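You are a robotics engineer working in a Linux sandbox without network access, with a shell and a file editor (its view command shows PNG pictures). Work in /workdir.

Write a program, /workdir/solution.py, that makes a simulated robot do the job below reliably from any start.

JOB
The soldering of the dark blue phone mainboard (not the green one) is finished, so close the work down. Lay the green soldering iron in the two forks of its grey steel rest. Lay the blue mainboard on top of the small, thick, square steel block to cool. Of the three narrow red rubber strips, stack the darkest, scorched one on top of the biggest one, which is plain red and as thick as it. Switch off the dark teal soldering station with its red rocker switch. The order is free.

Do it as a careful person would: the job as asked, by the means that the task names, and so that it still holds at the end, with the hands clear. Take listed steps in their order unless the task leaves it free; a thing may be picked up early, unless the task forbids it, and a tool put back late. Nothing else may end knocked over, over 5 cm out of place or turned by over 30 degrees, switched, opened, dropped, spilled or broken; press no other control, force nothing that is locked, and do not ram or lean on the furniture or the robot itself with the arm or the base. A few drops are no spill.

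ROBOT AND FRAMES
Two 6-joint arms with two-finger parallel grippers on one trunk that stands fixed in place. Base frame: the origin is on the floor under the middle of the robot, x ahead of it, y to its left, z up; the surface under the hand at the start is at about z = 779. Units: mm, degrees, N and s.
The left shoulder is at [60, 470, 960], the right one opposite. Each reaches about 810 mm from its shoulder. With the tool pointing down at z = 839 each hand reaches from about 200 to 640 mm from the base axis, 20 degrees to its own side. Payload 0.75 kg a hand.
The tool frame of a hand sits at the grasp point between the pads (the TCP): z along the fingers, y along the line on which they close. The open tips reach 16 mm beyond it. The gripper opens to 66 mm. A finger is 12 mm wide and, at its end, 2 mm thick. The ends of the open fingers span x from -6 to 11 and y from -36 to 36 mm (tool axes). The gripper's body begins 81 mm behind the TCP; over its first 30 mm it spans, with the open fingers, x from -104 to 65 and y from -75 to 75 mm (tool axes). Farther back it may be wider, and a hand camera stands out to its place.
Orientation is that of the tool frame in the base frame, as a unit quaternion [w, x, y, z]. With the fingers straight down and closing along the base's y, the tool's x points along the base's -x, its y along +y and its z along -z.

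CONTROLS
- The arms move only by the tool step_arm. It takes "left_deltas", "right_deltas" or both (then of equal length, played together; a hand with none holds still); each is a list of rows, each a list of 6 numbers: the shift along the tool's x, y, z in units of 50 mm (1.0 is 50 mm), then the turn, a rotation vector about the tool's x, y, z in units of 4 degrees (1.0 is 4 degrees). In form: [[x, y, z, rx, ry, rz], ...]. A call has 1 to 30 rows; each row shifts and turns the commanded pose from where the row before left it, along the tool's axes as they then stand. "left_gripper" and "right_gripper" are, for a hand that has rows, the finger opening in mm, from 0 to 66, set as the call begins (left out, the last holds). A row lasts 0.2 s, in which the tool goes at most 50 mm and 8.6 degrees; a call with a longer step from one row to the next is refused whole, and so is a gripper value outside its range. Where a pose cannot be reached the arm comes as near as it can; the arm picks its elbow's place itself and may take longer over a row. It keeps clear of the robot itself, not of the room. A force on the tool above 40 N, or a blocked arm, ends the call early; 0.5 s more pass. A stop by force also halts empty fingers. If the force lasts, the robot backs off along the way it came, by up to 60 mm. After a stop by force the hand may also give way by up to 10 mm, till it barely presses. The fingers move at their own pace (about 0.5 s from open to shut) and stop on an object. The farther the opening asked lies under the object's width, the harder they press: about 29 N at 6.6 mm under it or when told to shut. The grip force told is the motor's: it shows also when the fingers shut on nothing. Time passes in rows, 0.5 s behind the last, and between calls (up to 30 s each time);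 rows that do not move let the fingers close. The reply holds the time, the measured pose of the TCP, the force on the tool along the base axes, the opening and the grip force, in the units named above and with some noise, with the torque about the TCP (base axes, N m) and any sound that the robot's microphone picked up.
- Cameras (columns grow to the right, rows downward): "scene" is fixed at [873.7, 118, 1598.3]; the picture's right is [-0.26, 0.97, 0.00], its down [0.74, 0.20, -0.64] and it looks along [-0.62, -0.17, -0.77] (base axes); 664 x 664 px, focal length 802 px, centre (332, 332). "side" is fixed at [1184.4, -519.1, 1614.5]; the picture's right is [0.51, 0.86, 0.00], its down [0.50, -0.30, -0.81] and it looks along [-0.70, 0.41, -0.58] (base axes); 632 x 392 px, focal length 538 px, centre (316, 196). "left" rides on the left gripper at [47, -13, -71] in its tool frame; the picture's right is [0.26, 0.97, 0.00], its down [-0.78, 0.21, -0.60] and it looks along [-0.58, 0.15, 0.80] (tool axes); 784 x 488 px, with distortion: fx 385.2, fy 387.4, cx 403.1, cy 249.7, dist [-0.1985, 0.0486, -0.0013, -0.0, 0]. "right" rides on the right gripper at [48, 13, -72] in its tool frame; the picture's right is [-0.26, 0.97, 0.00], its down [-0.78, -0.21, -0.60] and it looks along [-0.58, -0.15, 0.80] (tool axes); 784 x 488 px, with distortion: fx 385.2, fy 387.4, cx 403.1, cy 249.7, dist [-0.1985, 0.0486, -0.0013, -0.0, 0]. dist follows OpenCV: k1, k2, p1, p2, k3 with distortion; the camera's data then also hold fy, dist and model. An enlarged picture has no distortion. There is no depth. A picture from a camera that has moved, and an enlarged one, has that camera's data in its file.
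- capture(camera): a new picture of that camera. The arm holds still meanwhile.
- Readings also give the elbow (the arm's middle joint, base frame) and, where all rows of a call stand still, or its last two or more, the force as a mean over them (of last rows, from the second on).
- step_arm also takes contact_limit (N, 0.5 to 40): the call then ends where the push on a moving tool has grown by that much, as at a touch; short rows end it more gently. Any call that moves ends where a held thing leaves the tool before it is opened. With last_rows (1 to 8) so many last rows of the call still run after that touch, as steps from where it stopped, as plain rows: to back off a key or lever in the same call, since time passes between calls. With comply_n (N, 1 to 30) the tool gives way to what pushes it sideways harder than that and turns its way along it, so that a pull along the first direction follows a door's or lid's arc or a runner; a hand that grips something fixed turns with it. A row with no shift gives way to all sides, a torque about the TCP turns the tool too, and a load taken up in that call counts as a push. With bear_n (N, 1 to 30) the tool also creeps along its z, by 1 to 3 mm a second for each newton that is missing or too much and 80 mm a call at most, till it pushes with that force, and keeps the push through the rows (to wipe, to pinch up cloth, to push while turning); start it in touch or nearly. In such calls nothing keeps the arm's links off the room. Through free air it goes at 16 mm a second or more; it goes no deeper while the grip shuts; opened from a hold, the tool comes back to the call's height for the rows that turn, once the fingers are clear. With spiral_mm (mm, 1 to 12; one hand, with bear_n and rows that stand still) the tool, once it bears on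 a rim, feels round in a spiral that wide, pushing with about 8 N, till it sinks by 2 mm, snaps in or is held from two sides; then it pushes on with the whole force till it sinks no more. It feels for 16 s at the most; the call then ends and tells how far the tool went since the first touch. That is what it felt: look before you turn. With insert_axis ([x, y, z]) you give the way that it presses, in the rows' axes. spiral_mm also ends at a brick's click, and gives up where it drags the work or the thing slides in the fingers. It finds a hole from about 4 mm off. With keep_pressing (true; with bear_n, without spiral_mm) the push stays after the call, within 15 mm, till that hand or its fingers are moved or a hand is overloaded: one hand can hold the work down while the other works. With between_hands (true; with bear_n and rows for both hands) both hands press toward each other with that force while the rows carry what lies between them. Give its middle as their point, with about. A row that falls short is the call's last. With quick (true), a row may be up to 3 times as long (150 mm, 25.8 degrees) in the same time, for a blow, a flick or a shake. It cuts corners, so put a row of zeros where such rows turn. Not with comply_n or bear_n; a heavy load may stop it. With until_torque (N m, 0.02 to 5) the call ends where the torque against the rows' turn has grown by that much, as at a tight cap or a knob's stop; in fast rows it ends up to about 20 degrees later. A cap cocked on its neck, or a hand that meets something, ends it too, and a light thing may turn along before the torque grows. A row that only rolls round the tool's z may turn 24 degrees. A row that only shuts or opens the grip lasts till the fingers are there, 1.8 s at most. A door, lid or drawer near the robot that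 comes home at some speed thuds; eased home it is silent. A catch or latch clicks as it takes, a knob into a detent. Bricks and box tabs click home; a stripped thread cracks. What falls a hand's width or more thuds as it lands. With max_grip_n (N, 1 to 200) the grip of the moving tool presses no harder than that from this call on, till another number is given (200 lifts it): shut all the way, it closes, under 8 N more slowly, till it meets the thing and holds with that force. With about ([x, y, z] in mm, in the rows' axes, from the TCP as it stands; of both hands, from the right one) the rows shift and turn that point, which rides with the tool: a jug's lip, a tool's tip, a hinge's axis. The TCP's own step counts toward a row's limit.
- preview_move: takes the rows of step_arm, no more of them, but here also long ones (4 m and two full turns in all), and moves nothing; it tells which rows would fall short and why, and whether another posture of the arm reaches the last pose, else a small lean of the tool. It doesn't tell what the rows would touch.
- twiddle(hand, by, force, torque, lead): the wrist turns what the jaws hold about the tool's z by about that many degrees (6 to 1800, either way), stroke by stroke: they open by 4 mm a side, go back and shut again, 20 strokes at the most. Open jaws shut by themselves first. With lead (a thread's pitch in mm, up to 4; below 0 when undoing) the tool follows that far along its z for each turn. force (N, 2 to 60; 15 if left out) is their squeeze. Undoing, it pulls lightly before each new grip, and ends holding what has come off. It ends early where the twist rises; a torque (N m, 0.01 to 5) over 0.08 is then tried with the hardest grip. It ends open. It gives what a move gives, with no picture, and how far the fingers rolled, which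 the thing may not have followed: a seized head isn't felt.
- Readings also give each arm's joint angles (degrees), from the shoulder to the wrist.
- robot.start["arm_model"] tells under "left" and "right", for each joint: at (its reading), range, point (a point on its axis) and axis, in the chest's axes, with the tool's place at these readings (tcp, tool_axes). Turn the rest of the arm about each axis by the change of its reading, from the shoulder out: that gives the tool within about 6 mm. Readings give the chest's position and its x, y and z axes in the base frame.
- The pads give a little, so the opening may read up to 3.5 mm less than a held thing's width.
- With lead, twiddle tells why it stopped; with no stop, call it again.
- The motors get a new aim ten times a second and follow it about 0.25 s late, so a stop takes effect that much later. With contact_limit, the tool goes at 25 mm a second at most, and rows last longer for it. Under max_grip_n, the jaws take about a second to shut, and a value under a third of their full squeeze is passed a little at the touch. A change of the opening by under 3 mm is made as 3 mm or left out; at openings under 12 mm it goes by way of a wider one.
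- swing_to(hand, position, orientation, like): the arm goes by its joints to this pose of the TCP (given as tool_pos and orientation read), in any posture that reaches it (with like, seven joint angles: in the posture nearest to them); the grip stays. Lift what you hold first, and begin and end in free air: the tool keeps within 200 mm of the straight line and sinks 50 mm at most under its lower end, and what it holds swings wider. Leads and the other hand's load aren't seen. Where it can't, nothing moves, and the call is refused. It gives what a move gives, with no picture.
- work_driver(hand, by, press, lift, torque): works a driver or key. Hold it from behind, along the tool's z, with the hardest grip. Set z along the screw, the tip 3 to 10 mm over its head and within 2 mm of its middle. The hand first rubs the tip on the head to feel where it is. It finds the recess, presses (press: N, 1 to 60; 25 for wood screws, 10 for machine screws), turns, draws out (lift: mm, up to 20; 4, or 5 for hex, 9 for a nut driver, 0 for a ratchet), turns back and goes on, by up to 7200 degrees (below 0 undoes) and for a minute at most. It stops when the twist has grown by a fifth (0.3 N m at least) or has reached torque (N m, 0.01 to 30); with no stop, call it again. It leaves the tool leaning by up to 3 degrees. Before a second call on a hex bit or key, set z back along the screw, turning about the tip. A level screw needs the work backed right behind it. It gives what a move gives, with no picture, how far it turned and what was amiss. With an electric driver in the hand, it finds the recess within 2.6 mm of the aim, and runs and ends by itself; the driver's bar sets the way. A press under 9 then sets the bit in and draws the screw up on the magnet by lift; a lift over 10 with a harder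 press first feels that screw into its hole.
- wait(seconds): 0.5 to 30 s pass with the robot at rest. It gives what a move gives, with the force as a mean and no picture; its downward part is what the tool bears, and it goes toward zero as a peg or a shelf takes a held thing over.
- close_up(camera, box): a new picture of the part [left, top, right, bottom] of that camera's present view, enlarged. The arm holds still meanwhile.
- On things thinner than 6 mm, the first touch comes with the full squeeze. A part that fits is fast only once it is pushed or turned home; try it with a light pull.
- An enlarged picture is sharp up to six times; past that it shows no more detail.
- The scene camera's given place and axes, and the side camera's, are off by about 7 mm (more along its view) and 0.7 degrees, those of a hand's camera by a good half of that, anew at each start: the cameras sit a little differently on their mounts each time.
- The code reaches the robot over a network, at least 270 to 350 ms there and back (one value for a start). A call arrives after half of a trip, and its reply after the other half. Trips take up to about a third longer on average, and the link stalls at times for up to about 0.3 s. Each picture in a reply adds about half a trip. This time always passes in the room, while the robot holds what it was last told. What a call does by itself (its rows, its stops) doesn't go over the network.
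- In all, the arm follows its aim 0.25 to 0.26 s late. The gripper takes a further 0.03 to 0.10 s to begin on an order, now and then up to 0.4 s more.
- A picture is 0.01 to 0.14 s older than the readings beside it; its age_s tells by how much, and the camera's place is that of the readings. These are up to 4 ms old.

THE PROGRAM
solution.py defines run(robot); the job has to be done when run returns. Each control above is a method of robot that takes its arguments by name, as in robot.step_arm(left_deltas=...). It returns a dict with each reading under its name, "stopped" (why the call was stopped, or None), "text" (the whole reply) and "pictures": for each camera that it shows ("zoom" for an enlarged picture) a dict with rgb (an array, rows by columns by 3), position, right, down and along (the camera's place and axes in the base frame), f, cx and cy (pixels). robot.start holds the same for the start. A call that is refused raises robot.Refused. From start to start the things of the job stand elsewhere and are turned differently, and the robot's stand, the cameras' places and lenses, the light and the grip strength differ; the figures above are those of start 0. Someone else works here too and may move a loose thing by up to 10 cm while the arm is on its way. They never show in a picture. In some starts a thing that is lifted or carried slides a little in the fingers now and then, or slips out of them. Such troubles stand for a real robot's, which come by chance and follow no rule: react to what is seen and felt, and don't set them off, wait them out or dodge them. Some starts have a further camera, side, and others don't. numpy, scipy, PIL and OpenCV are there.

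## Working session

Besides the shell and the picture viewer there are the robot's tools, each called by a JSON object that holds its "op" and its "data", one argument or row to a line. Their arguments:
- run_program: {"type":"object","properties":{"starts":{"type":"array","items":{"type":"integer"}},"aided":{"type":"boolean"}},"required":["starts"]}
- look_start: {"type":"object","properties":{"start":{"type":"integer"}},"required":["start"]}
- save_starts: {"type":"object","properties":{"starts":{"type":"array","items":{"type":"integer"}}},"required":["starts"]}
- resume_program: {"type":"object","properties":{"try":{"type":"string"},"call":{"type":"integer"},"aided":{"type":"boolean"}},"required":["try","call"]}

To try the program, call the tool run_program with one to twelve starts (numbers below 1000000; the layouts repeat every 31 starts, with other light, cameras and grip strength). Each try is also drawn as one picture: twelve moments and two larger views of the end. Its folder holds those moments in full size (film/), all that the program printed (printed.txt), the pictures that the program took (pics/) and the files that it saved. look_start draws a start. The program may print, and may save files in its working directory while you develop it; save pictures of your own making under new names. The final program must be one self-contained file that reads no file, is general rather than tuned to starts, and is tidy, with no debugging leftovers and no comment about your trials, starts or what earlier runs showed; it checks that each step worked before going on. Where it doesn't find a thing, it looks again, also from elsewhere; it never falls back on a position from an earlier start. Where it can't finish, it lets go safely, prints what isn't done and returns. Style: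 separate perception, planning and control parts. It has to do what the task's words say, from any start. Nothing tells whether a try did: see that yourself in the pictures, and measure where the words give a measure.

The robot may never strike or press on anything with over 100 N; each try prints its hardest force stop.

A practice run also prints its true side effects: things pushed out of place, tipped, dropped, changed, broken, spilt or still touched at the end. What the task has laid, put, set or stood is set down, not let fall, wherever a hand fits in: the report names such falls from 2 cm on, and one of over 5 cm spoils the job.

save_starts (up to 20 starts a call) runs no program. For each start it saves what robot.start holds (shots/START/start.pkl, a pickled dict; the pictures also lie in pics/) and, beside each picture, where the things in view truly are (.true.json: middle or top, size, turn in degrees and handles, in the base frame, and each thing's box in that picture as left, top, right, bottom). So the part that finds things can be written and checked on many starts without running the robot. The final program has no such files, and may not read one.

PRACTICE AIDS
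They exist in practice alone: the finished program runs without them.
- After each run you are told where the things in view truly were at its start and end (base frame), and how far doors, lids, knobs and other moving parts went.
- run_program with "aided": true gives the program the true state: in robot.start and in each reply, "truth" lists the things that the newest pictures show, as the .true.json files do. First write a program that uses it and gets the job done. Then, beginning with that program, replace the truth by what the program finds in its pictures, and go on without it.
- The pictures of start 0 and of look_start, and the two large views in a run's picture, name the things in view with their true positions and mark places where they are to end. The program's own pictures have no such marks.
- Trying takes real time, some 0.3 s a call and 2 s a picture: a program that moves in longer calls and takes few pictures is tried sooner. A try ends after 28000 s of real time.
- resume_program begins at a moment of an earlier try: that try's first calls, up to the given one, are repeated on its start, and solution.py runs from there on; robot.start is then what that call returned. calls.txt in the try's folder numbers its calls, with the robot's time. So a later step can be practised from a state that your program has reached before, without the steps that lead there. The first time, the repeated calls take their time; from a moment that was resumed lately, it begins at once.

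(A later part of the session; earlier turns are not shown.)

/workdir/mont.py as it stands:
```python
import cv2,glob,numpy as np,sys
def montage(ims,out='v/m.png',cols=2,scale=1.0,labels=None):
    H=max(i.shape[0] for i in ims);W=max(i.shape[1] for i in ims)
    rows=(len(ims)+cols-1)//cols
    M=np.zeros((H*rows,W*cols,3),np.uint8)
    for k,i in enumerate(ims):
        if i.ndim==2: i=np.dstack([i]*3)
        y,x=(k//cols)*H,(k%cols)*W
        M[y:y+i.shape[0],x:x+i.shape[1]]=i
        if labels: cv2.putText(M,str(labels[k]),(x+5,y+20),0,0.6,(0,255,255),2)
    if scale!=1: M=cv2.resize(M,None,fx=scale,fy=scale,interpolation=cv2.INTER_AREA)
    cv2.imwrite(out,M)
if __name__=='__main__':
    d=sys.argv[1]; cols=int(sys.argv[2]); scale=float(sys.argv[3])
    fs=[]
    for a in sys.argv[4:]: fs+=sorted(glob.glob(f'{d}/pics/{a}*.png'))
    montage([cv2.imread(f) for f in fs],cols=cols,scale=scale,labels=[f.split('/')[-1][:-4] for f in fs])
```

{"op": "run_program", "data": {
  "starts": [0,1,2,7,16,27],
  "aided": true
}}

```text
start 0: the program ran to its end; ended at 78 s after 59 calls; force stops 0; side effects: none; picture: runs/005_start0/film.png
truly, at the start (base frame, mm): soldering iron middle [321.0, 3.0, 795.0], turned -101.0 degrees; iron rest top [347.0, -155.0, 804.0], turned -90.0 degrees; blue phone mainboard middle [324.0, 135.0, 790.0], turned -90.0 degrees; steel bench block middle [331.0, 217.0, 793.0], turned -90.0 degrees; scorched rubber block middle [361.0, 125.0, 792.0], turned -90.0 degrees; long rubber block middle [417.0, 225.0, 787.0], turned 0.0 degrees; soldering station switch middle [606.0, -118.0, 830.0], turned to 12.0 degrees (shut -12.0, open 12.0); iron rest middle [347.0, -155.0, 800.0], turned 0.0 degrees; wide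 rubber offcut middle [390.0, -54.0, 785.0], turned 0.0 degrees; flat file middle [412.0, -52.0, 789.0], turned -83.0 degrees; tin heat shield middle [392.0, 23.0, 788.0], turned -90.0 degrees; tweezers arm middle [411.0, 23.0, 793.0], turned to -0.0 degrees (shut 0.0, open 5.0); curved tweezers middle [413.0, 32.0, 792.0], turned -55.0 degrees; black key flex middle [441.0, -50.0, 783.0], turned -94.0 degrees; red soldering pad middle [372.0, 70.0, 785.0], turned -92.0 degrees; charging board middle [353.0, 264.0, 781.0], turned -28.0 degrees
truly, at the end (base frame, mm): soldering iron middle [321.0, 3.0, 795.0], turned -101.0 degrees; iron rest top [347.0, -155.0, 804.0], turned -90.0 degrees; blue phone mainboard middle [324.0, 135.0, 790.0], turned -90.0 degrees; steel bench block middle [331.0, 217.0, 793.0], turned -90.0 degrees; scorched rubber block middle [361.0, 125.0, 792.0], turned -90.0 degrees; long rubber block middle [417.0, 225.0, 787.0], turned 0.0 degrees; soldering station switch middle [606.0, -118.0, 830.0], turned to 12.0 degrees (shut -12.0, open 12.0); camera bracket middle [506.0, 201.0, 784.0], turned -92.0 degrees; earbud cell middle [475.0, 154.0, 785.0], turned -101.0 degrees; white ear tip middle [482.0, 152.0, 789.0], turned -87.0 degrees; broken display piece middle [498.0, 275.0, 781.0], turned 0.0 degrees; taped sensor middle [475.0, 142.0, 785.0], turned -94.0 degrees; large shield can middle [505.0, 159.0, 784.0], turned -75.0 degrees; loudspeaker module middle [396.0, 296.0, 785.0], turned -28.0 degrees; charging board middle [353.0, 264.0, 781.0], turned -28.0 degrees; earpiece speaker middle [457.0, 106.0, 789.0], turned -66.0 degrees
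truly, parts that move: soldering station switch turns from -12 (shut) to 12 (open) degrees: 12 at the start, 12 to 12 on the way, 12 at the end; tweezers arm turns from 0 (shut) to 5 (open) degrees: -0 at the start, -0 to -0 on the way, -0 at the end; heating plate dial turns from 0 (shut) to 240 (open) degrees: 0 at the start, 0 to 0 on the way, 0 at the end; curing box button slides from 0 (shut) to 2 (open) mm: -0 at the start, -0 to -0 on the way, -0 at the end; heating plate switch turns from -12 (shut) to 12 (open) degrees: -12 at the start, -12 to -12 on the way, -12 at the end; earbud case lid turns from 0 (shut) to 105 (open) degrees: -0 at the start, -0 to -0 on the way, -0 at the end; charger switch turns from -12 (shut) to 12 (open) degrees: -12 at the start, -12 to -12 on the way, -12 at the end; curing box lid turns from 0 (shut) to 100 (open) degrees: -0 at the start, -0 to -0 on the way, -0 at the end
 {'camera': 'right'} None
30 step_arm {} None
  cmd [ 570. -118.  900.] got [568.5, -230.7, 906.9] [ 0.7 -0.1  0.2] [4.6, 1.9, 6.9] 65.8 0.2 38.6
31 capture {'camera': 'right'} None
32 step_arm {'right_gripper': 0} None
  cmd [ 595. -118.  865.] got [588.8, -232.7, 864.4] [0.7 0.8 0.4] [-18.5, -7.5, 1.6] 0.0 22.7 40.6
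33 capture {'camera': 'right'} None
34 step_arm {} None
  cmd [ 560. -118.  960.] got [560.5, -234.1, 942.0] [0.3 1.5 0.3] [17.5, 5.9, -2.0] 0.0 22.5 42.9
35 step_arm {} None
  cmd [ 330. -400. 1080.] got [332.3, -515.7, 1072.1] [1.3 0.7 0.1] [10.2, -1.6, 1.6] 0.0 22.6 46.4
36 step_arm {} None
  cmd [390. 220. 980.] got [389.8, 221.7, 982.1] [ 0.  -0.4  0.2] [-16.6, 10.8, -4.1] 65.9 0.0 49.0
37 capture {'camera': 'left'} None
38 step_arm {} None
  cmd [390. 100. 980.] got [391.4, 101.5, 982.3] [-0.2 -0.2  0. ] [-21.5, 20.2, -7.0] 65.9 0.1 51.5
39 capture {'camera': 'left'} None
40 step_arm {} None
  cmd [361. 100. 900.] got [361.8, 100.9, 887.9] [1.2 0.7 0.4] [12.7, -15.8, -0.9] 65.9 0.1 56.3
41 capture {'camera': 'left'} None
42 step_arm {} None
  cmd [361.  95. 850.] got [364.7, 93.7, 856.6] [-0.5 -0.6  0.2] [2.8, -1.8, 5.1] 65.9 0.0 58.3
43 capture {'camera': 'left'} None
44 step_arm {'left_gripper': 45} None
  cmd [361.  95. 828.] got [364.0, 92.9, 833.7] [-0.5 -0.5  0.2] [2.5, -3.2, 4.6] 45.0 0.1 60.1
45 capture {'camera': 'left'} None
46 step_arm {'left_gripper': 66} None
  cmd [324. 135. 880.] got [326.4, 134.4, 870.4] [0.6 0.3 0.2] [10.6, -11.9, -3.7] 65.9 0.0 62.3
47 capture {'camera': 'left'} None
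48 step_arm {} None
  cmd [324. 135. 835.] got [327.0, 133.3, 841.1] [-0.6 -0.7  0.2] [1.7, -2.7, 4.6] 65.9 0.0 64.3
49 capture {'camera': 'left'} None
50 step_arm {'left_gripper': 45} None
  cmd [331. 217. 880.] got [331.6, 214.6, 874.3] [ 0.4  0.2 -0.2] [9.5, -9.7, -5.2] 45.0 0.0 66.7
51 capture {'camera': 'left'} None
52 step_arm {} None
  cmd [331. 217. 845.] got [332.9, 214.2, 851.1] [-0.6 -0.7 -0.2] [1.4, -3.7, 6.6] 45.0 0.0 68.7
53 capture {'camera': 'left'} None
54 step_arm {'left_gripper': 28} None
  cmd [417. 225. 880.] got [415.9, 223.4, 882.6] [-0.2 -0.3 -0.4] [-12.7, 8.3, -1.7] 28.0 0.0 71.9
55 capture {'camera': 'left'} None
56 step_arm {} None
  cmd [445. 225. 870.] got [443.4, 223.4, 872.5] [-0.2  0.  -0.7] [-14.0, 8.4, -1.1] 28.0 0.0 75.1
57 capture {'camera': 'left'} None
58 step_arm {} None
  cmd [445. 225. 835.] got [446.6, 221.7, 841.7] [-0.5 -0.5 -0.5] [2.5, -2.0, 5.2] 28.0 0.0 77.1
59 capture {'camera': 'left'} None

start 1: the program ran to its end; ended at 75 s after 59 calls; force stops 0; side effects: none; picture: runs/005_start1/film.png
truly, at the start (base frame, mm): soldering iron middle [271.0, -47.0, 795.0], turned -101.0 degrees; iron rest top [297.0, -205.0, 804.0], turned -90.0 degrees; blue phone mainboard middle [274.0, 85.0, 790.0], turned -90.0 degrees; steel bench block middle [281.0, 167.0, 793.0], turned -90.0 degrees; scorched rubber block middle [311.0, 75.0, 792.0], turned -90.0 degrees; long rubber block middle [367.0, 175.0, 787.0], turned 0.0 degrees; soldering station switch middle [556.0, -168.0, 830.0], turned to 12.0 degrees (shut -12.0, open 12.0); flat file middle [362.0, -102.0, 789.0], turned -83.0 degrees; wide rubber offcut middle [340.0, -104.0, 785.0], turned 0.0 degrees; black key flex middle [391.0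, -100.0, 783.0], turned -94.0 degrees; tweezers arm middle [361.0, -27.0, 793.0], turned to -0.0 degrees (shut 0.0, open 5.0); curved tweezers middle [363.0, -18.0, 792.0], turned -55.0 degrees; iron rest middle [297.0, -205.0, 800.0], turned 0.0 degrees; tin heat shield middle [342.0, -27.0, 788.0], turned -90.0 degrees; tan supply lead middle [365.0, 328.0, 845.0]; connector bracket middle [411.0, -84.0, 784.0], turned -98.0 degrees
truly, at the end (base frame, mm): soldering iron middle [271.0, -47.0, 795.0], turned -101.0 degrees; iron rest top [297.0, -205.0, 804.0], turned -90.0 degrees; blue phone mainboard middle [274.0, 85.0, 790.0], turned -90.0 degrees; steel bench block middle [281.0, 167.0, 793.0], turned -90.0 degrees; scorched rubber block middle [311.0, 75.0, 792.0], turned -90.0 degrees; long rubber block middle [367.0, 175.0, 787.0], turned 0.0 degrees; soldering station switch middle [556.0, -168.0, 830.0], turned to 12.0 degrees (shut -12.0, open 12.0); camera bracket middle [456.0, 151.0, 784.0], turned -92.0 degrees; broken display piece middle [448.0, 225.0, 781.0], turned 0.0 degrees; earbud cell middle [425.0, 104.0, 785.0], turned -101.0 degrees; white ear tip middle [432.0, 102.0, 789.0], turned -87.0 degrees; loudspeaker module middle [346.0, 246.0, 785.0], turned -28.0 degrees; taped sensor middle [425.0, 92.0, 785.0], turned -94.0 degrees; large shield can middle [455.0, 109.0, 784.0], turned -75.0 degrees; black jack adapter middle [442.0, 264.0, 783.0], turned -98.0 degrees; copper heat spreader middle [338.0, 257.0, 780.0], turned -12.0 degrees
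truly, parts that move: soldering station switch turns from -12 (shut) to 12 (open) degrees: 12 at the start, 12 to 12 on the way, 12 at the end; tweezers arm turns from 0 (shut) to 5 (open) degrees: -0 at the start, -0 to -0 on the way, -0 at the end; curing box button slides from 0 (shut) to 2 (open) mm: -0 at the start, -0 to -0 on the way, -0 at the end; charger switch turns from -12 (shut) to 12 (open) degrees: -12 at the start, -12 to -12 on the way, -12 at the end; earbud case lid turns from 0 (shut) to 105 (open) degrees: -0 at the start, -0 to -0 on the way, -0 at the end; curing box lid turns from 0 (shut) to 100 (open) degrees: -0 at the start, -0 to -0 on the way, -0 at the end; temperature dial turns from 0 (shut) to 240 (open) degrees: 120 at the start, 120 to 120 on the way, 120 at the end; right mat lid turns from 0 (shut) to 130 (open) degrees: -0 at the start, -0 to -0 on the way, -0 at the end
re {'camera': 'right'} None
30 step_arm {} None
  cmd [ 520. -168.  900.] got [519.8, -189.5, 909.0] [ 0.8 -0.7 -0.2] [1.9, 1.7, 5.8] 66.0 0.0 37.6
31 capture {'camera': 'right'} None
32 step_arm {'right_gripper': 0} None
  cmd [ 545. -168.  865.] got [539.9, -190.0, 869.1] [0.3 0.2 0.1] [-13.4, -6.9, 2.9] 0.0 25.8 39.5
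33 capture {'camera': 'right'} None
34 step_arm {} None
  cmd [ 510. -168.  960.] got [507.6, -189.9, 945.0] [-0.3  1.2  0. ] [7.6, 5.1, -5.7] 0.0 26.0 41.6
35 step_arm {} None
  cmd [ 330. -400. 1080.] got [334.7, -422.0, 1077.0] [0.8 0.1 0.2] [13.3, 2.8, 5.1] 0.0 25.8 44.6
36 step_arm {} None
  cmd [340. 170. 980.] got [340.3, 171.0, 982.1] [-0.6 -0.5  0. ] [-13.5, 12.0, -4.3] 66.0 0.0 47.4
37 capture {'camera': 'left'} None
38 step_arm {} None
  cmd [340.  50. 980.] got [340.9, 52.6, 985.3] [-0.4 -0.5 -0. ] [-20.2, 22.2, -8.2] 66.0 0.0 49.7
39 capture {'camera': 'left'} None
40 step_arm {} None
  cmd [311.  50. 900.] got [311.2, 51.1, 886.7] [1.5 0.9 0.6] [11.7, -19.4, -1.6] 66.0 0.0 54.4
41 capture {'camera': 'left'} None
42 step_arm {} None
  cmd [311.  45. 850.] got [312.7, 42.6, 859.1] [-0.5 -0.5  0.2] [0.9, -2.5, 6.2] 66.0 0.1 56.4
43 capture {'camera': 'left'} None
44 step_arm {'left_gripper': 45} None
  cmd [311.  45. 828.] got [312.4, 42.3, 836.2] [-0.5 -0.5  0.2] [1.9, -1.8, 6.1] 45.0 0.1 58.0
45 capture {'camera': 'left'} None
46 step_arm {'left_gripper': 66} None
  cmd [274.  85. 880.] got [276.2, 82.6, 869.1] [1.1 0.4 0.2] [8.8, -14.4, -6.0] 66.0 0.0 60.1
47 capture {'camera': 'left'} None
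48 step_arm {} None
  cmd [274.  85. 835.] got [276.3, 80.9, 842.9] [-0.6 -0.5 -0. ] [0.6, -2.0, 7.2] 66.0 0.1 62.0
49 capture {'camera': 'left'} None
50 step_arm {'left_gripper': 45} None
  cmd [281. 167. 880.] got [281.3, 165.3, 873.3] [ 0.6  0.2 -0. ] [7.7, -13.2, -5.3] 45.0 0.0 64.3
51 capture {'camera': 'left'} None
52 step_arm {} None
  cmd [281. 167. 845.] got [282.7, 164.2, 852.4] [-0.8 -0.6 -0.2] [0.7, -1.5, 7.0] 45.0 0.1 66.2
53 capture {'camera': 'left'} None
54 step_arm {'left_gripper': 28} None
  cmd [367. 175. 880.] got [364.9, 174.4, 884.0] [-0.5 -0.7 -0.4] [-11.3, 10.5, -0.8] 27.9 0.0 69.3
55 capture {'camera': 'left'} None
56 step_arm {} None
  cmd [395. 175. 870.] got [394.3, 172.5, 875.3] [-0.6 -0.3 -0.6] [-12.5, 10.2, 0.4] 27.9 0.0 72.4
57 capture {'camera': 'left'} None
58 step_arm {} None
  cmd [395. 175. 835.] got [397.0, 171.0, 843.2] [-0.7 -0.6 -0.5] [0.7, -1.3, 6.2] 27.9 0.0 74.3
59 capture {'camera': 'left'} None

start 2: the program ran to its end; ended at 77 s after 59 calls; force stops 0; side effects: none; picture: runs/005_start2/film.png
truly, at the start (base frame, mm): soldering iron middle [271.0, 3.0, 795.0], turned -101.0 degrees; iron rest top [297.0, -155.0, 804.0], turned -90.0 degrees; blue phone mainboard middle [274.0, 135.0, 790.0], turned -90.0 degrees; steel bench block middle [281.0, 217.0, 793.0], turned -90.0 degrees; scorched rubber block middle [311.0, 125.0, 792.0], turned -90.0 degrees; long rubber block middle [367.0, 225.0, 787.0], turned 0.0 degrees; soldering station switch middle [556.0, -118.0, 830.0], turned to 12.0 degrees (shut -12.0, open 12.0); wide rubber offcut middle [340.0, -54.0, 785.0], turned 0.0 degrees; iron rest middle [297.0, -155.0, 800.0], turned 0.0 degrees; flat file middle [362.0, -52.0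, 789.0], turned -83.0 degrees; curing box lid middle [384.0, -221.0, 815.0], turned to -0.0 degrees (shut 0.0, open 100.0); tin heat shield middle [342.0, 23.0, 788.0], turned -90.0 degrees; tweezers arm middle [361.0, 23.0, 793.0], turned to -0.0 degrees (shut 0.0, open 5.0); black key flex middle [391.0, -50.0, 783.0], turned -94.0 degrees; curved tweezers middle [363.0, 32.0, 792.0], turned -55.0 degrees; small lithium cell middle [391.0, 19.0, 790.0], turned -140.0 degrees
truly, at the end (base frame, mm): soldering iron middle [271.0, 3.0, 795.0], turned -101.0 degrees; iron rest top [297.0, -155.0, 804.0], turned -90.0 degrees; blue phone mainboard middle [274.0, 135.0, 790.0], turned -90.0 degrees; steel bench block middle [281.0, 217.0, 793.0], turned -90.0 degrees; scorched rubber block middle [311.0, 125.0, 792.0], turned -90.0 degrees; long rubber block middle [367.0, 225.0, 787.0], turned 0.0 degrees; soldering station switch middle [556.0, -118.0, 830.0], turned to 12.0 degrees (shut -12.0, open 12.0); camera bracket middle [456.0, 201.0, 784.0], turned -92.0 degrees; earbud cell middle [425.0, 154.0, 785.0], turned -101.0 degrees; broken display piece middle [448.0, 275.0, 781.0], turned 0.0 degrees; taped sensor middle [425.0, 142.0, 785.0], turned -94.0 degrees; large shield can middle [455.0, 159.0, 784.0], turned -75.0 degrees; loudspeaker module middle [346.0, 296.0, 785.0], turned -28.0 degrees; charging board middle [303.0, 264.0, 781.0], turned -28.0 degrees; copper heat spreader middle [338.0, 307.0, 780.0], turned -12.0 degrees; black jack adapter middle [442.0, 314.0, 783.0], turned -98.0 degrees
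truly, parts that move: soldering station switch turns from -12 (shut) to 12 (open) degrees: 12 at the start, 12 to 12 on the way, 12 at the end; curing box lid turns from 0 (shut) to 100 (open) degrees: -0 at the start, -0 to -0 on the way, -0 at the end; tweezers arm turns from 0 (shut) to 5 (open) degrees: -0 at the start, -0 to -0 on the way, -0 at the end; heating plate dial turns from 0 (shut) to 240 (open) degrees: 0 at the start, 0 to 0 on the way, 0 at the end; curing box button slides from 0 (shut) to 2 (open) mm: -0 at the start, -0 to -0 on the way, -0 at the end; fan rotor turns from 0 (shut) to 360 (open) degrees: -0 at the start, -0 to -0 on the way, -0 at the end; heating plate switch turns from -12 (shut) to 12 (open) degrees: -12 at the start, -12 to -12 on the way, -12 at the end; earbud case lid turns from 0 (shut) to 105 (open) degrees: -0 at the start, -0 to -0 on the way, -0 at the end
camera': 'right'} None
30 step_arm {} None
  cmd [ 520. -118.  900.] got [519.7, -190.4, 906.7] [ 0.7 -0.3  0. ] [2.6, 2.9, 5.8] 65.8 0.0 39.0
31 capture {'camera': 'right'} None
32 step_arm {'right_gripper': 0} None
  cmd [ 545. -118.  865.] got [541.0, -191.6, 866.4] [0.1 0.5 0.2] [-14.4, -7.7, 2.0] 0.0 16.4 41.0
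33 capture {'camera': 'right'} None
34 step_arm {} None
  cmd [ 510. -118.  960.] got [510.7, -192.8, 945.0] [-0.4  1.3  0.1] [8.5, 3.9, -4.6] 0.0 16.1 43.2
35 step_arm {} None
  cmd [ 330. -400. 1080.] got [332.5, -473.9, 1072.5] [1.1 1.  0.2] [2.9, 0.3, -6.7] 0.0 16.1 46.4
36 step_arm {} None
  cmd [340. 220. 980.] got [340.2, 221.9, 982.4] [-0.7 -0.4 -0.1] [-13.4, 10.2, -4.2] 66.0 0.0 48.8
37 capture {'camera': 'left'} None
38 step_arm {} None
  cmd [340. 100. 980.] got [340.7, 101.3, 983.5] [-0.3 -0.3  0.2] [-16.9, 16.9, -5.9] 66.0 0.0 51.1
39 capture {'camera': 'left'} None
40 step_arm {} None
  cmd [311. 100. 900.] got [311.3, 100.5, 890.0] [1.3 0.8 0.5] [10.8, -16.0, -2.1] 66.0 0.0 55.8
41 capture {'camera': 'left'} None
42 step_arm {} None
  cmd [311.  95. 850.] got [313.5, 93.1, 857.6] [-0.6 -0.4  0.3] [1.3, -2.2, 6.2] 66.0 0.1 57.7
43 capture {'camera': 'left'} None
44 step_arm {'left_gripper': 45} None
  cmd [311.  95. 828.] got [314.0, 92.9, 835.6] [-0.6 -0.5 -0.1] [2.3, -4.0, 4.9] 45.1 0.0 59.5
45 capture {'camera': 'left'} None
46 step_arm {'left_gripper': 66} None
  cmd [274. 135. 880.] got [276.4, 133.9, 872.5] [ 0.5  0.3 -0.2] [9.7, -12.8, -5.4] 66.0 0.0 61.6
47 capture {'camera': 'left'} None
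48 step_arm {} None
  cmd [274. 135. 835.] got [276.7, 132.2, 841.1] [-0.8 -0.6 -0.2] [0.6, -2.5, 5.8] 66.0 0.1 63.6
49 capture {'camera': 'left'} None
50 step_arm {'left_gripper': 45} None
  cmd [281. 217. 880.] got [280.9, 215.1, 875.4] [ 0.4  0.4 -0.2] [8.5, -10.4, -5.9] 45.1 0.1 66.0
51 capture {'camera': 'left'} None
52 step_arm {} None
  cmd [281. 217. 845.] got [282.8, 214.4, 851.3] [-0.8 -0.6 -0.2] [1.6, -2.1, 6.8] 45.1 0.0 68.0
53 capture {'camera': 'left'} None
54 step_arm {'left_gripper': 28} None
  cmd [367. 225. 880.] got [365.6, 224.1, 882.4] [-0.4 -0.2 -0.4] [-11.4, 7.8, -1.2] 28.1 0.1 71.1
55 capture {'camera': 'left'} None
56 step_arm {} None
  cmd [395. 225. 870.] got [392.0, 224.3, 873.2] [-0.6  0.  -0.1] [-10.2, 7.1, 1.4] 28.1 0.1 74.2
57 capture {'camera': 'left'} None
58 step_arm {} None
  cmd [395. 225. 835.] got [396.6, 221.4, 842.3] [-0.7 -0.5  0. ] [1.8, -2.3, 6.3] 28.1 0.1 76.2
59 capture {'camera': 'left'} None

start 7: the program ran to its end; ended at 77 s after 59 calls; force stops 0; side effects: none; picture: runs/005_start7/film.png
truly, at the start (base frame, mm): soldering iron middle [271.0, -47.0, 795.0], turned -101.0 degrees; iron rest top [297.0, -205.0, 804.0], turned -90.0 degrees; blue phone mainboard middle [274.0, 85.0, 790.0], turned -90.0 degrees; steel bench block middle [281.0, 167.0, 793.0], turned -90.0 degrees; scorched rubber block middle [311.0, 75.0, 792.0], turned -90.0 degrees; long rubber block middle [367.0, 175.0, 787.0], turned 0.0 degrees; soldering station switch middle [556.0, -168.0, 830.0], turned to 12.0 degrees (shut -12.0, open 12.0); white ear tip middle [432.0, 102.0, 789.0], turned -87.0 degrees; earpiece speaker middle [407.0, 56.0, 789.0], turned -66.0 degrees; earbud cell middle [425.0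, 104.0, 785.0], turned -101.0 degrees; red soldering pad middle [322.0, 20.0, 785.0], turned -92.0 degrees; taped sensor middle [425.0, 92.0, 785.0], turned -94.0 degrees; charging board middle [303.0, 214.0, 781.0], turned -28.0 degrees; silicone work mat middle [364.0, 34.0, 784.0], turned -92.0 degrees; tan supply lead middle [365.0, 328.0, 845.0]; plastic pry stick middle [427.0, 43.0, 790.0], turned -28.0 degrees
truly, at the end (base frame, mm): soldering iron middle [271.0, -47.0, 795.0], turned -101.0 degrees; iron rest top [297.0, -205.0, 804.0], turned -90.0 degrees; blue phone mainboard middle [274.0, 85.0, 790.0], turned -90.0 degrees; steel bench block middle [281.0, 167.0, 793.0], turned -90.0 degrees; scorched rubber block middle [311.0, 75.0, 792.0], turned -90.0 degrees; long rubber block middle [367.0, 175.0, 787.0], turned 0.0 degrees; soldering station switch middle [556.0, -168.0, 830.0], turned to 12.0 degrees (shut -12.0, open 12.0); camera bracket middle [456.0, 151.0, 784.0], turned -92.0 degrees; earbud cell middle [425.0, 104.0, 785.0], turned -101.0 degrees; taped sensor middle [425.0, 92.0, 785.0], turned -94.0 degrees; large shield can middle [455.0, 109.0, 784.0], turned -75.0 degrees; broken display piece middle [448.0, 225.0, 781.0], turned 0.0 degrees; loudspeaker module middle [346.0, 246.0, 785.0], turned -28.0 degrees; earpiece speaker middle [407.0, 56.0, 789.0], turned -66.0 degrees; charging board middle [303.0, 214.0, 781.0], turned -28.0 degrees; square lithium cell middle [453.0, 69.0, 785.0], turned -70.0 degrees
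truly, parts that move: soldering station switch turns from -12 (shut) to 12 (open) degrees: 12 at the start, 12 to 12 on the way, 12 at the end; curing box button slides from 0 (shut) to 2 (open) mm: -0 at the start, -0 to -0 on the way, -0 at the end; charger switch turns from -12 (shut) to 12 (open) degrees: -12 at the start, -12 to -12 on the way, -12 at the end; earbud case lid turns from 0 (shut) to 105 (open) degrees: -0 at the start, -0 to -0 on the way, -0 at the end; curing box lid turns from 0 (shut) to 100 (open) degrees: -0 at the start, -0 to -0 on the way, -0 at the end; tweezers arm turns from 0 (shut) to 5 (open) degrees: -0 at the start, -0 to -0 on the way, -0 at the end; temperature dial turns from 0 (shut) to 240 (open) degrees: 120 at the start, 120 to 120 on the way, 120 at the end; right mat lid turns from 0 (shut) to 130 (open) degrees: -0 at the start, -0 to -0 on the way, -0 at the end
re {'camera': 'right'} None
30 step_arm {} None
  cmd [ 520. -168.  900.] got [520.9, -190.6, 906.0] [ 0.8 -0.2  0.1] [0.7, 2.1, 5.6] 66.0 0.1 38.6
31 capture {'camera': 'right'} None
32 step_arm {'right_gripper': 0} None
  cmd [ 545. -168.  865.] got [542.9, -191.9, 867.0] [0.2 0.5 0.2] [-14.8, -7.3, 2.1] 0.0 23.3 40.6
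33 capture {'camera': 'right'} None
34 step_arm {} None
  cmd [ 510. -168.  960.] got [511.7, -193.5, 944.4] [-0.3  1.6  0.1] [10.0, 4.7, -4.5] 0.0 23.1 42.8
35 step_arm {} None
  cmd [ 330. -400. 1080.] got [335.5, -423.2, 1074.8] [0.7 0.3 0.2] [11.6, 3.4, 4.8] 0.0 23.2 45.9
36 step_arm {} None
  cmd [340. 170. 980.] got [339.5, 173.0, 981.9] [-0.4 -0.2  0.3] [-13.9, 11.9, -2.8] 66.0 0.0 48.7
37 capture {'camera': 'left'} None
38 step_arm {} None
  cmd [340.  50. 980.] got [340.2, 51.2, 983.2] [-0.2 -0.2  0.3] [-23.1, 25.8, -9.0] 66.0 0.0 51.0
39 capture {'camera': 'left'} None
40 step_arm {} None
  cmd [311.  50. 900.] got [311.9, 50.3, 888.4] [1.4 0.7 0.4] [13.4, -20.7, -1.2] 66.0 0.0 55.8
41 capture {'camera': 'left'} None
42 step_arm {} None
  cmd [311.  45. 850.] got [314.7, 42.9, 856.8] [-0.6 -0.4  0.2] [3.7, -3.9, 6.2] 66.0 0.2 57.9
43 capture {'camera': 'left'} None
44 step_arm {'left_gripper': 45} None
  cmd [311.  45. 828.] got [314.5, 43.0, 835.9] [-0.7 -0.4  0.2] [3.4, -5.3, 5.8] 44.9 0.2 59.6
45 capture {'camera': 'left'} None
46 step_arm {'left_gripper': 66} None
  cmd [274.  85. 880.] got [276.8, 83.4, 870.4] [0.7 0.4 0.2] [10.2, -16.5, -4.5] 66.0 0.1 61.8
47 capture {'camera': 'left'} None
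48 step_arm {} None
  cmd [274.  85. 835.] got [277.9, 81.3, 843.9] [-0.8 -0.5  0.2] [2.4, -4.8, 6.1] 66.0 0.2 63.9
49 capture {'camera': 'left'} None
50 step_arm {'left_gripper': 45} None
  cmd [281. 167. 880.] got [282.0, 164.5, 874.8] [0.2 0.3 0.2] [8.7, -14.3, -4.9] 44.9 0.1 66.2
51 capture {'camera': 'left'} None
52 step_arm {} None
  cmd [281. 167. 845.] got [283.6, 162.6, 852.3] [-1.1 -0.6  0.2] [2.8, -3.8, 6.1] 44.9 0.1 68.2
53 capture {'camera': 'left'} None
54 step_arm {'left_gripper': 28} None
  cmd [367. 175. 880.] got [364.7, 174.0, 883.5] [-0.4 -0.2 -0.8] [-12.5, 12.5, -1.6] 28.1 0.1 71.5
55 capture {'camera': 'left'} None
56 step_arm {} None
  cmd [395. 175. 870.] got [392.5, 172.0, 873.8] [-0.2 -0.1 -0.3] [-13.7, 11.5, -1.5] 28.1 0.0 74.7
57 capture {'camera': 'left'} None
58 step_arm {} None
  cmd [395. 175. 835.] got [396.7, 169.3, 844.1] [-0.7 -0.6 -0.1] [3.3, -5.1, 6.5] 28.1 0.0 76.6
59 capture {'camera': 'left'} None

start 16: the program ran to its end; ended at 75 s after 59 calls; force stops 0; side effects: none; picture: runs/005_start16/film.png
truly, at the start (base frame, mm): soldering iron middle [271.0, 3.0, 795.0], turned -101.0 degrees; iron rest top [297.0, -155.0, 804.0], turned -90.0 degrees; blue phone mainboard middle [274.0, 135.0, 790.0], turned -90.0 degrees; steel bench block middle [281.0, 217.0, 793.0], turned -90.0 degrees; scorched rubber block middle [311.0, 125.0, 792.0], turned -90.0 degrees; long rubber block middle [367.0, 225.0, 787.0], turned 0.0 degrees; soldering station switch middle [556.0, -118.0, 830.0], turned to 12.0 degrees (shut -12.0, open 12.0); tan supply lead middle [365.0, 378.0, 845.0]; white supply lead middle [351.0, 380.0, 844.0]; beige supply lead middle [359.0, 388.0, 840.0]; red supply lead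 middle [338.0, 390.0, 832.0]; loudspeaker module middle [346.0, 296.0, 785.0], turned -28.0 degrees; charging board middle [303.0, 264.0, 781.0], turned -28.0 degrees; white ear tip middle [432.0, 152.0, 789.0], turned -87.0 degrees; earbud cell middle [425.0, 154.0, 785.0], turned -101.0 degrees; copper heat spreader middle [338.0, 307.0, 780.0], turned -12.0 degrees
truly, at the end (base frame, mm): soldering iron middle [271.0, 3.0, 795.0], turned -101.0 degrees; iron rest top [297.0, -155.0, 804.0], turned -90.0 degrees; blue phone mainboard middle [274.0, 135.0, 790.0], turned -90.0 degrees; steel bench block middle [281.0, 217.0, 793.0], turned -90.0 degrees; scorched rubber block middle [311.0, 125.0, 792.0], turned -90.0 degrees; long rubber block middle [367.0, 225.0, 787.0], turned 0.0 degrees; soldering station switch middle [556.0, -118.0, 830.0], turned to 12.0 degrees (shut -12.0, open 12.0); camera bracket middle [456.0, 201.0, 784.0], turned -92.0 degrees; broken display piece middle [448.0, 275.0, 781.0], turned 0.0 degrees; earbud cell middle [425.0, 154.0, 785.0], turned -101.0 degrees; white ear tip middle [432.0, 152.0, 789.0], turned -87.0 degrees; loudspeaker module middle [346.0, 296.0, 785.0], turned -28.0 degrees; taped sensor middle [425.0, 142.0, 785.0], turned -94.0 degrees; large shield can middle [455.0, 159.0, 784.0], turned -75.0 degrees; black jack adapter middle [442.0, 314.0, 783.0], turned -98.0 degrees; copper heat spreader middle [338.0, 307.0, 780.0], turned -12.0 degrees
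truly, parts that move: soldering station switch turns from -12 (shut) to 12 (open) degrees: 12 at the start, 12 to 12 on the way, 12 at the end; heating plate dial turns from 0 (shut) to 240 (open) degrees: 0 at the start, 0 to 0 on the way, 0 at the end; curing box button slides from 0 (shut) to 2 (open) mm: -0 at the start, -0 to -0 on the way, -0 at the end; earbud case lid turns from 0 (shut) to 105 (open) degrees: -0 at the start, -0 to -0 on the way, -0 at the end; curing box lid turns from 0 (shut) to 100 (open) degrees: -0 at the start, -0 to -0 on the way, -0 at the end; tweezers arm turns from 0 (shut) to 5 (open) degrees: -0 at the start, -0 to -0 on the way, -0 at the end; temperature dial turns from 0 (shut) to 240 (open) degrees: 120 at the start, 120 to 120 on the way, 120 at the end; right mat lid turns from 0 (shut) to 130 (open) degrees: -0 at the start, -0 to -0 on the way, -0 at the end
camera': 'right'} None
30 step_arm {} None
  cmd [ 520. -118.  900.] got [521.6, -192.9, 906.1] [ 0.6 -0.1  0.1] [2.1, 1.4, 6.4] 66.0 0.0 37.4
31 capture {'camera': 'right'} None
32 step_arm {'right_gripper': 0} None
  cmd [ 545. -118.  865.] got [542.6, -191.4, 865.6] [0.4 0.5 0.2] [-12.2, -6.9, 3.4] 0.0 24.6 39.4
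33 capture {'camera': 'right'} None
34 step_arm {} None
  cmd [ 510. -118.  960.] got [513.0, -193.0, 943.5] [-0.   1.3  0.2] [12.6, 6.5, -3.8] 0.0 25.9 41.5
35 step_arm {} None
  cmd [ 330. -400. 1080.] got [334.6, -477.5, 1071.3] [1.3 0.9 0.3] [3.3, 0.8, -6.6] 0.0 25.3 44.7
36 step_arm {} None
  cmd [340. 220. 980.] got [339.0, 223.6, 981.2] [-0.2 -0.3 -0.2] [-13.6, 10.7, -4.5] 66.0 0.1 47.1
37 capture {'camera': 'left'} None
38 step_arm {} None
  cmd [340. 100. 980.] got [339.5, 102.3, 982.3] [ 0.1 -0.3 -0.1] [-16.9, 16.8, -6.4] 66.0 0.0 49.4
39 capture {'camera': 'left'} None
40 step_arm {} None
  cmd [311. 100. 900.] got [312.4, 101.7, 891.1] [1.2 0.4 0.4] [11.6, -14.4, -1.2] 66.0 0.1 54.1
41 capture {'camera': 'left'} None
42 step_arm {} None
  cmd [311.  95. 850.] got [314.6, 94.8, 855.9] [-0.4 -0.7 -0. ] [2.9, -3.3, 6.2] 66.0 0.0 56.0
43 capture {'camera': 'left'} None
44 step_arm {'left_gripper': 45} None
  cmd [311.  95. 828.] got [314.3, 95.4, 836.8] [-0.4 -0.7 -0. ] [2.8, -2.8, 5.4] 45.0 0.0 57.7
45 capture {'camera': 'left'} None
46 step_arm {'left_gripper': 66} None
  cmd [274. 135. 880.] got [276.6, 136.5, 874.2] [ 0.7 -0.1  0.2] [9.0, -12.2, -4.8] 66.0 0.1 59.9
47 capture {'camera': 'left'} None
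48 step_arm {} None
  cmd [274. 135. 835.] got [277.1, 134.4, 843.2] [-0.6 -0.9 -0. ] [2.9, -3.7, 6.9] 66.0 0.1 61.8
49 capture {'camera': 'left'} None
50 step_arm {'left_gripper': 45} None
  cmd [281. 217. 880.] got [284.0, 216.1, 876.1] [ 0.6  0.  -0.3] [8.8, -11.5, -4.5] 45.0 0.1 64.0
51 capture {'camera': 'left'} None
52 step_arm {} None
  cmd [281. 217. 845.] got [284.8, 215.5, 849.2] [-0.4 -0.7 -0.3] [1.7, -2.5, 7.1] 45.0 0.1 66.0
53 capture {'camera': 'left'} None
54 step_arm {'left_gripper': 28} None
  cmd [367. 225. 880.] got [366.5, 224.7, 883.5] [-0.2 -0.2 -0.4] [-12.0, 7.6, -1.4] 28.0 0.1 69.1
55 capture {'camera': 'left'} None
56 step_arm {} None
  cmd [395. 225. 870.] got [393.8, 223.3, 872.5] [ 0.  -0.1 -0.5] [-9.9, 5.7, 0.9] 28.0 0.0 72.2
57 capture {'camera': 'left'} None
58 step_arm {} None
  cmd [395. 225. 835.] got [398.3, 222.6, 841.7] [-0.3 -0.7 -0.2] [2.3, -3.4, 6.2] 28.0 0.0 74.1
59 capture {'camera': 'left'} None

start 27: the program ran to its end; ended at 73 s after 59 calls; force stops 0; side effects: none; picture: runs/005_start27/film.png
truly, at the start (base frame, mm): soldering iron middle [271.0, 3.0, 795.0], turned -101.0 degrees; iron rest top [297.0, -155.0, 804.0], turned -90.0 degrees; blue phone mainboard middle [274.0, 135.0, 790.0], turned -90.0 degrees; steel bench block middle [281.0, 217.0, 793.0], turned -90.0 degrees; scorched rubber block middle [311.0, 125.0, 792.0], turned -90.0 degrees; long rubber block middle [367.0, 225.0, 787.0], turned 0.0 degrees; soldering station switch middle [556.0, -118.0, 830.0], turned to 12.0 degrees (shut -12.0, open 12.0); tan supply lead middle [365.0, 378.0, 845.0]; white supply lead middle [351.0, 380.0, 844.0]; beige supply lead middle [359.0, 388.0, 840.0]; iron rest middle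 [297.0, -155.0, 800.0], turned 0.0 degrees; wide rubber offcut middle [340.0, -54.0, 785.0], turned 0.0 degrees; loudspeaker module middle [346.0, 296.0, 785.0], turned -28.0 degrees; white ear tip middle [432.0, 152.0, 789.0], turned -87.0 degrees; charging board middle [303.0, 264.0, 781.0], turned -28.0 degrees; red supply lead middle [338.0, 390.0, 832.0]
truly, at the end (base frame, mm): soldering iron middle [271.0, 3.0, 795.0], turned -101.0 degrees; iron rest top [297.0, -155.0, 804.0], turned -90.0 degrees; blue phone mainboard middle [274.0, 135.0, 790.0], turned -90.0 degrees; steel bench block middle [281.0, 217.0, 793.0], turned -90.0 degrees; scorched rubber block middle [311.0, 125.0, 792.0], turned -90.0 degrees; long rubber block middle [367.0, 225.0, 787.0], turned 0.0 degrees; soldering station switch middle [556.0, -118.0, 830.0], turned to 12.0 degrees (shut -12.0, open 12.0); camera bracket middle [456.0, 201.0, 784.0], turned -92.0 degrees; earbud cell middle [425.0, 154.0, 785.0], turned -101.0 degrees; white ear tip middle [432.0, 152.0, 789.0], turned -87.0 degrees; broken display piece middle [448.0, 275.0, 781.0], turned 0.0 degrees; taped sensor middle [425.0, 142.0, 785.0], turned -94.0 degrees; large shield can middle [455.0, 159.0, 784.0], turned -75.0 degrees; loudspeaker module middle [346.0, 296.0, 785.0], turned -28.0 degrees; charging board middle [303.0, 264.0, 781.0], turned -28.0 degrees; copper heat spreader middle [338.0, 307.0, 780.0], turned -12.0 degrees
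truly, parts that move: soldering station switch turns from -12 (shut) to 12 (open) degrees: 12 at the start, 12 to 12 on the way, 12 at the end; heating plate dial turns from 0 (shut) to 240 (open) degrees: 0 at the start, 0 to 0 on the way, 0 at the end; curing box button slides from 0 (shut) to 2 (open) mm: -0 at the start, -0 to -0 on the way, -0 at the end; charger switch turns from -12 (shut) to 12 (open) degrees: -12 at the start, -12 to -12 on the way, -12 at the end; earbud case lid turns from 0 (shut) to 105 (open) degrees: -0 at the start, -0 to -0 on the way, -0 at the end; curing box lid turns from 0 (shut) to 100 (open) degrees: -0 at the start, -0 to -0 on the way, -0 at the end; tweezers arm turns from 0 (shut) to 5 (open) degrees: -0 at the start, -0 to -0 on the way, -0 at the end; temperature dial turns from 0 (shut) to 240 (open) degrees: 120 at the start, 120 to 120 on the way, 120 at the end
camera': 'right'} None
30 step_arm {} None
  cmd [ 520. -118.  900.] got [520.0, -190.7, 907.6] [ 0.5 -0.2  0. ] [1.6, 2.3, 6.1] 66.0 0.1 36.3
31 capture {'camera': 'right'} None
32 step_arm {'right_gripper': 0} None
  cmd [ 545. -118.  865.] got [541.4, -191.2, 866.5] [0.4 0.6 0. ] [-14.3, -7.1, 2.1] 0.0 25.0 38.2
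33 capture {'camera': 'right'} None
34 step_arm {} None
  cmd [ 510. -118.  960.] got [510.0, -193.1, 941.6] [-0.4  1.8  0.1] [5.3, 2.7, -6.4] 0.0 24.2 40.2
35 step_arm {} None
  cmd [ 330. -400. 1080.] got [334.0, -474.1, 1072.3] [1.1 1.  0.2] [5.5, 0.2, -4.9] 0.0 25.0 43.5
36 step_arm {} None
  cmd [340. 220. 980.] got [339.5, 221.7, 981.7] [-0.  -0.6 -0.1] [-14.0, 10.7, -5.5] 66.0 0.0 45.9
37 capture {'camera': 'left'} None
38 step_arm {} None
  cmd [340. 100. 980.] got [339.4, 99.9, 982.2] [ 0.1 -0.5 -0. ] [-13.7, 14.4, -4.9] 66.0 0.1 48.1
39 capture {'camera': 'left'} None
40 step_arm {} None
  cmd [311. 100. 900.] got [311.4, 100.1, 890.3] [1.4 0.6 0.5] [11.2, -15.3, -1.7] 66.0 0.0 52.8
41 capture {'camera': 'left'} None
42 step_arm {} None
  cmd [311.  95. 850.] got [313.6, 93.2, 856.1] [-0.2 -0.6  0.2] [3.9, -2.9, 5.8] 66.0 0.0 54.6
43 capture {'camera': 'left'} None
44 step_arm {'left_gripper': 45} None
  cmd [311.  95. 828.] got [313.3, 92.8, 835.1] [-0.2 -0.6  0.2] [1.9, -3.3, 6.5] 45.1 0.0 56.2
45 capture {'camera': 'left'} None
46 step_arm {'left_gripper': 66} None
  cmd [274. 135. 880.] got [277.4, 134.3, 872.4] [ 0.7  0.1 -0. ] [9.4, -12.2, -4.3] 66.0 0.1 58.3
47 capture {'camera': 'left'} None
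48 step_arm {} None
  cmd [274. 135. 835.] got [277.1, 132.3, 841.1] [-0.5 -0.8 -0. ] [2.0, -3.3, 6.0] 66.0 0.1 60.2
49 capture {'camera': 'left'} None
50 step_arm {'left_gripper': 45} None
  cmd [281. 217. 880.] got [282.6, 214.7, 875.8] [ 0.2 -0.1 -0.2] [7.6, -11.7, -4.0] 45.1 0.0 62.4
51 capture {'camera': 'left'} None
52 step_arm {} None
  cmd [281. 217. 845.] got [283.3, 214.0, 850.9] [-0.6 -0.8 -0.2] [3.6, -3.7, 5.7] 45.1 0.1 64.3
53 capture {'camera': 'left'} None
54 step_arm {'left_gripper': 28} None
  cmd [367. 225. 880.] got [365.7, 225.1, 882.6] [-0.2 -0.5 -0.6] [-11.3, 8.3, -0.5] 28.1 0.1 67.3
55 capture {'camera': 'left'} None
56 step_arm {} None
  cmd [395. 225. 870.] got [393.8, 223.3, 872.4] [-0.1 -0.1 -0.5] [-12.6, 9.3, -1.5] 28.1 0.0 70.4
57 capture {'camera': 'left'} None
58 step_arm {} None
  cmd [395. 225. 835.] got [396.7, 220.9, 841.2] [-0.5 -0.5 -0.3] [4.1, -3.0, 6.8] 28.1 0.1 72.2
59 capture {'camera': 'left'} None
```

```bash
cd /workdir; sed -n 1,45p runs/005_start0/printed.txt | cut -c1-150; python3 -c "
import pickle
L=pickle.load(open('runs/005_start0/log.pkl','rb'))
print(L[12][2]['text'])"
```

```text
1 step_arm {} None
  cmd [ 330. -400. 1080.] got [333.9, -398.2, 1076.8] [0.6 0.6 0. ] [13.5, 4.1, 4.9] 65.9 0.0 3.1
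2 step_arm {} None
  cmd [ 330.  400. 1080.] got [333.4, 397.7, 1077.4] [-0.3  0.7 -0.1] [12.8, -3.4, 5.3] 65.9 0.1 5.6
3 capture {'camera': 'scene'} None
4 close_up {'camera': 'scene', 'box': [116, 295, 324, 503]} None
5 close_up {'camera': 'scene', 'box': [234, 332, 452, 550]} None
6 close_up {'camera': 'scene', 'box': [378, 365, 596, 583]} None
7 close_up {'camera': 'scene', 'box': [75, 426, 313, 664]} None
8 step_arm {} None
  cmd [ 370. -160.  980.] got [370.0, -161.3, 982.5] [ 0.6 -0.2 -0. ] [-17.8, -16.1, -8.0] 65.9 0.0 11.2
9 capture {'camera': 'right'} None
10 step_arm {} None
  cmd [370. -20. 980.] got [370.7, -59.4, 982.1] [ 0.2 -0.  -0.2] [-14.7, -17.0, -4.3] 65.9 0.1 13.5
11 capture {'camera': 'right'} None
12 step_arm {} None
  cmd [370.  60. 980.] got [370.7, -57.3, 983.4] [ 0.4 -0.  -0.2] [-10.3, -10.6, -1.3] 65.9 0.1 15.1
13 capture {'camera': 'right'} None
14 step_arm {} None
  cmd [330. -10. 900.] got [328.7, -126.7, 891.2] [-0.6  1.  -0.4] [13.3, 16.4, -0.9] 65.9 0.1 19.5
15 capture {'camera': 'right'} None
16 step_arm {} None
  cmd [320. -20. 860.] got [319.8, -135.4, 860.1] [ 0.3  0.1 -0.2] [7.3, 8.4, 1.7] 65.9 0.2 21.5
17 capture {'camera': 'right'} None
18 step_arm {'right_gripper': 40} None
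  cmd [320. -20. 835.] got [320.7, -134.0, 842.5] [ 0.8 -0.4 -0.2] [3.4, 2.7, 6.7] 40.0 0.1 23.3
19 capture {'camera': 'right'} None
20 step_arm {'right_gripper': 14} None
  cmd [320. -20. 900.] got [315.7, -139.5, 887.2] [-1.1  1.  -0. ] [-0.6, -2.8, -10.4] 14.1 0.2 25.5
21 capture {'camera': 'right'} None
22 step_arm {'right_gripper': 66} None
  cmd [ 347. -155.  900.] got [343.4, -269.8, 893.9] [-0.2  1.  -0.2] [13.2, 10.8, -1.1] 65.8 0.1 28.1
23 capture {'camera': 'right'} None
24 step_arm {} None
  cmd [ 347. -155.  860.] got [346.3, -268.2, 865.7] [ 1.  -0.5 -0.1] [2.8, 2.8, 8.4] 65.8 0.1 30.1
25 capture {'camera': 'right'} None
26 step_arm {} None
  cmd [ 347. -155.  900.] got [341.4, -272.6, 889.8] [-0.4  1.3  0. ] [-1.7, -1.4, -11.6] 65.8 0.0 33.2
27 capture {'camera': 'right'} None
28 step_arm {} None
  cmd [ 520. -118.  960.] got [515.6, -233.4, 962.4] [0.6 0.2 0.5] [-19.7, -9.7, -5.5] 65.8 0.0 36.2
29 capture {'camera': 'right'} None
30 step_arm {} None
  cmd [ 570. -118.  900.] got [568.5, -230.7, 906.9] [ 0.7 -0.1  0.2] [4.6, 1.9, 6.9] 65.8 0.2 38.6
31 capture {'camera': 'right'} None
time: 15.1
left_tool_pos: [332.1, 399.7, 1076.9]
left_orientation: [-0.007, -0.001, 1.0, -0.004]
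left_ft_force: [6.6, -2.7, 1.1]
left_ft_torque: [0.07, -0.03, 0.08]
left_grip_width: 65.9
left_grip_force: 0.1
left_joint angles: [14.0, -14.4, 0.0, 102.2, 0.7, 92.8, 14.1]
left_elbow: [44.0, 474.1, 1264.8]
right_tool_pos: [370.7, -57.3, 983.4]
right_orientation: [-0.216, 0.001, 0.976, 0.004]
right_ft_force: [-10.3, -10.6, -1.3]
right_ft_torque: [0.29, -0.32, -0.14]
right_grip_width: 65.9
right_grip_force: 0.1
right_joint angles: [46.2, 56.9, 0.0, 15.5, 21.7, 123.1, 55.6]
right_elbow: [256.9, -264.8, 1074.0]
right hand out of reach, approached as far as the arm can: row 1 (row 1: the arm is stretched; short by 25.0 mm and 0.0 degrees)
right joints allow a turn about the tool's z of: [120.0, -230.0]
chest position: [-0.1, 0.1, 959.9]
chest axes: [[1.0, 0.0, 0.0], [0.0, 1.0, 0.0], [0.0, 0.0, 1.0]]
```

```bash
cd /workdir; cat > geo.py <<'EOF'
import numpy as np, cv2, pickle
from scipy.spatial.transform import Rotation as Rot
from mont import montage
def R_of(q): return Rot.from_quat([q[1],q[2],q[3],q[0]]).as_matrix()
class Cam:
    def __init__(s,p):
        s.rgb=p['rgb']; s.C=np.array(p['position'],float)
        R=np.array([p['right'],p['down'],p['along']],float).T
        u,_,vt=np.linalg.svd(R); s.R=u@vt
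        s.f=np.array([p['f'],p.get('fy',p['f'])]); s.c=np.array([p['cx'],p['cy']])
        s.dist=np.array(p.get('dist',[0]*5),float)
    def pix(s,n):
        x,y=n[...,0],n[...,1]; k1,k2,p1,p2,k3=s.dist
        r2=x*x+y*y; g=1+r2*(k1+r2*(k2+r2*k3))
        return np.stack([x*g+2*p1*x*y+p2*(r2+2*x*x),y*g+p1*(r2+2*y*y)+2*p2*x*y],-1)*s.f+s.c
    def project(s,P):
        d=(np.asarray(P,float)-s.C)@s.R
        z=np.maximum(d[...,2:],1e-3)
        return s.pix(np.clip(d[...,:2]/z,-3,3))
    def norm(s,uv):
        uv=np.asarray(uv,float); n=(uv-s.c)/s.f
        for _ in range(30): n=n+(uv-s.pix(n))/s.f
        return n
    def ray(s,uv):
        n=s.norm(uv); return np.concatenate([n,np.ones_like(n[...,:1])],-1)@s.R.T
    def onplane(s,uv,z):
        r=s.ray(uv); return s.C+r*((z-s.C[2])/r[...,2:])
    def ortho(s,x0,x1,y0,y1,z,res):
        X,Y=np.meshgrid(np.arange(x0,x1,res),np.arange(y0,y1,res),indexing='ij')
        uv=s.project(np.dstack([X,Y,np.full_like(X,z,dtype=float)])).astype(np.float32)
        return cv2.remap(s.rgb,uv[...,0],uv[...,1],cv2.INTER_LINEAR)
def load(d):
    L=pickle.load(open(d+'/log.pkl','rb')); out=[]; last=L[0][2]
    for i,(n,k,r) in enumerate(L):
        if 'left_tool_pos' in r: last=r
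        for c,p in r.get('pictures',{}).items():
            out.append(dict(i=i,cam=k.get('camera',c),zoom=c=='zoom',pic=p,read=last))
    return L,out
EOF
python3 -c "
from geo import *
ims=[]
for s in [0,1,2,7,16,27]:
    L,P=load(f'runs/005_start{s}')
    p=[p for p in P if p['i']==3][0]
    T={t['name']:t for t in L[0][2]['truth'] if 'centre' in t}
    o=np.array(T['soldering iron']['centre'])-[321,3,795]
    im=Cam(p['pic']).ortho(250+o[0],700+o[0],-300+o[1],330+o[1],788,1.0)
    for z in [p for p in P if p['zoom']]:
        j=Cam(z['pic']).ortho(250+o[0],700+o[0],-300+o[1],330+o[1],788,1.0); m=cv2.erode((j.sum(2)>0).astype('u1'),np.ones((5,5)))>0; im[m]=j[m]
    ims.append(im[:,:,::-1])
montage(ims,cols=3,labels=[0,1,2,7,16,27])
"
```

```text
(no output)
```

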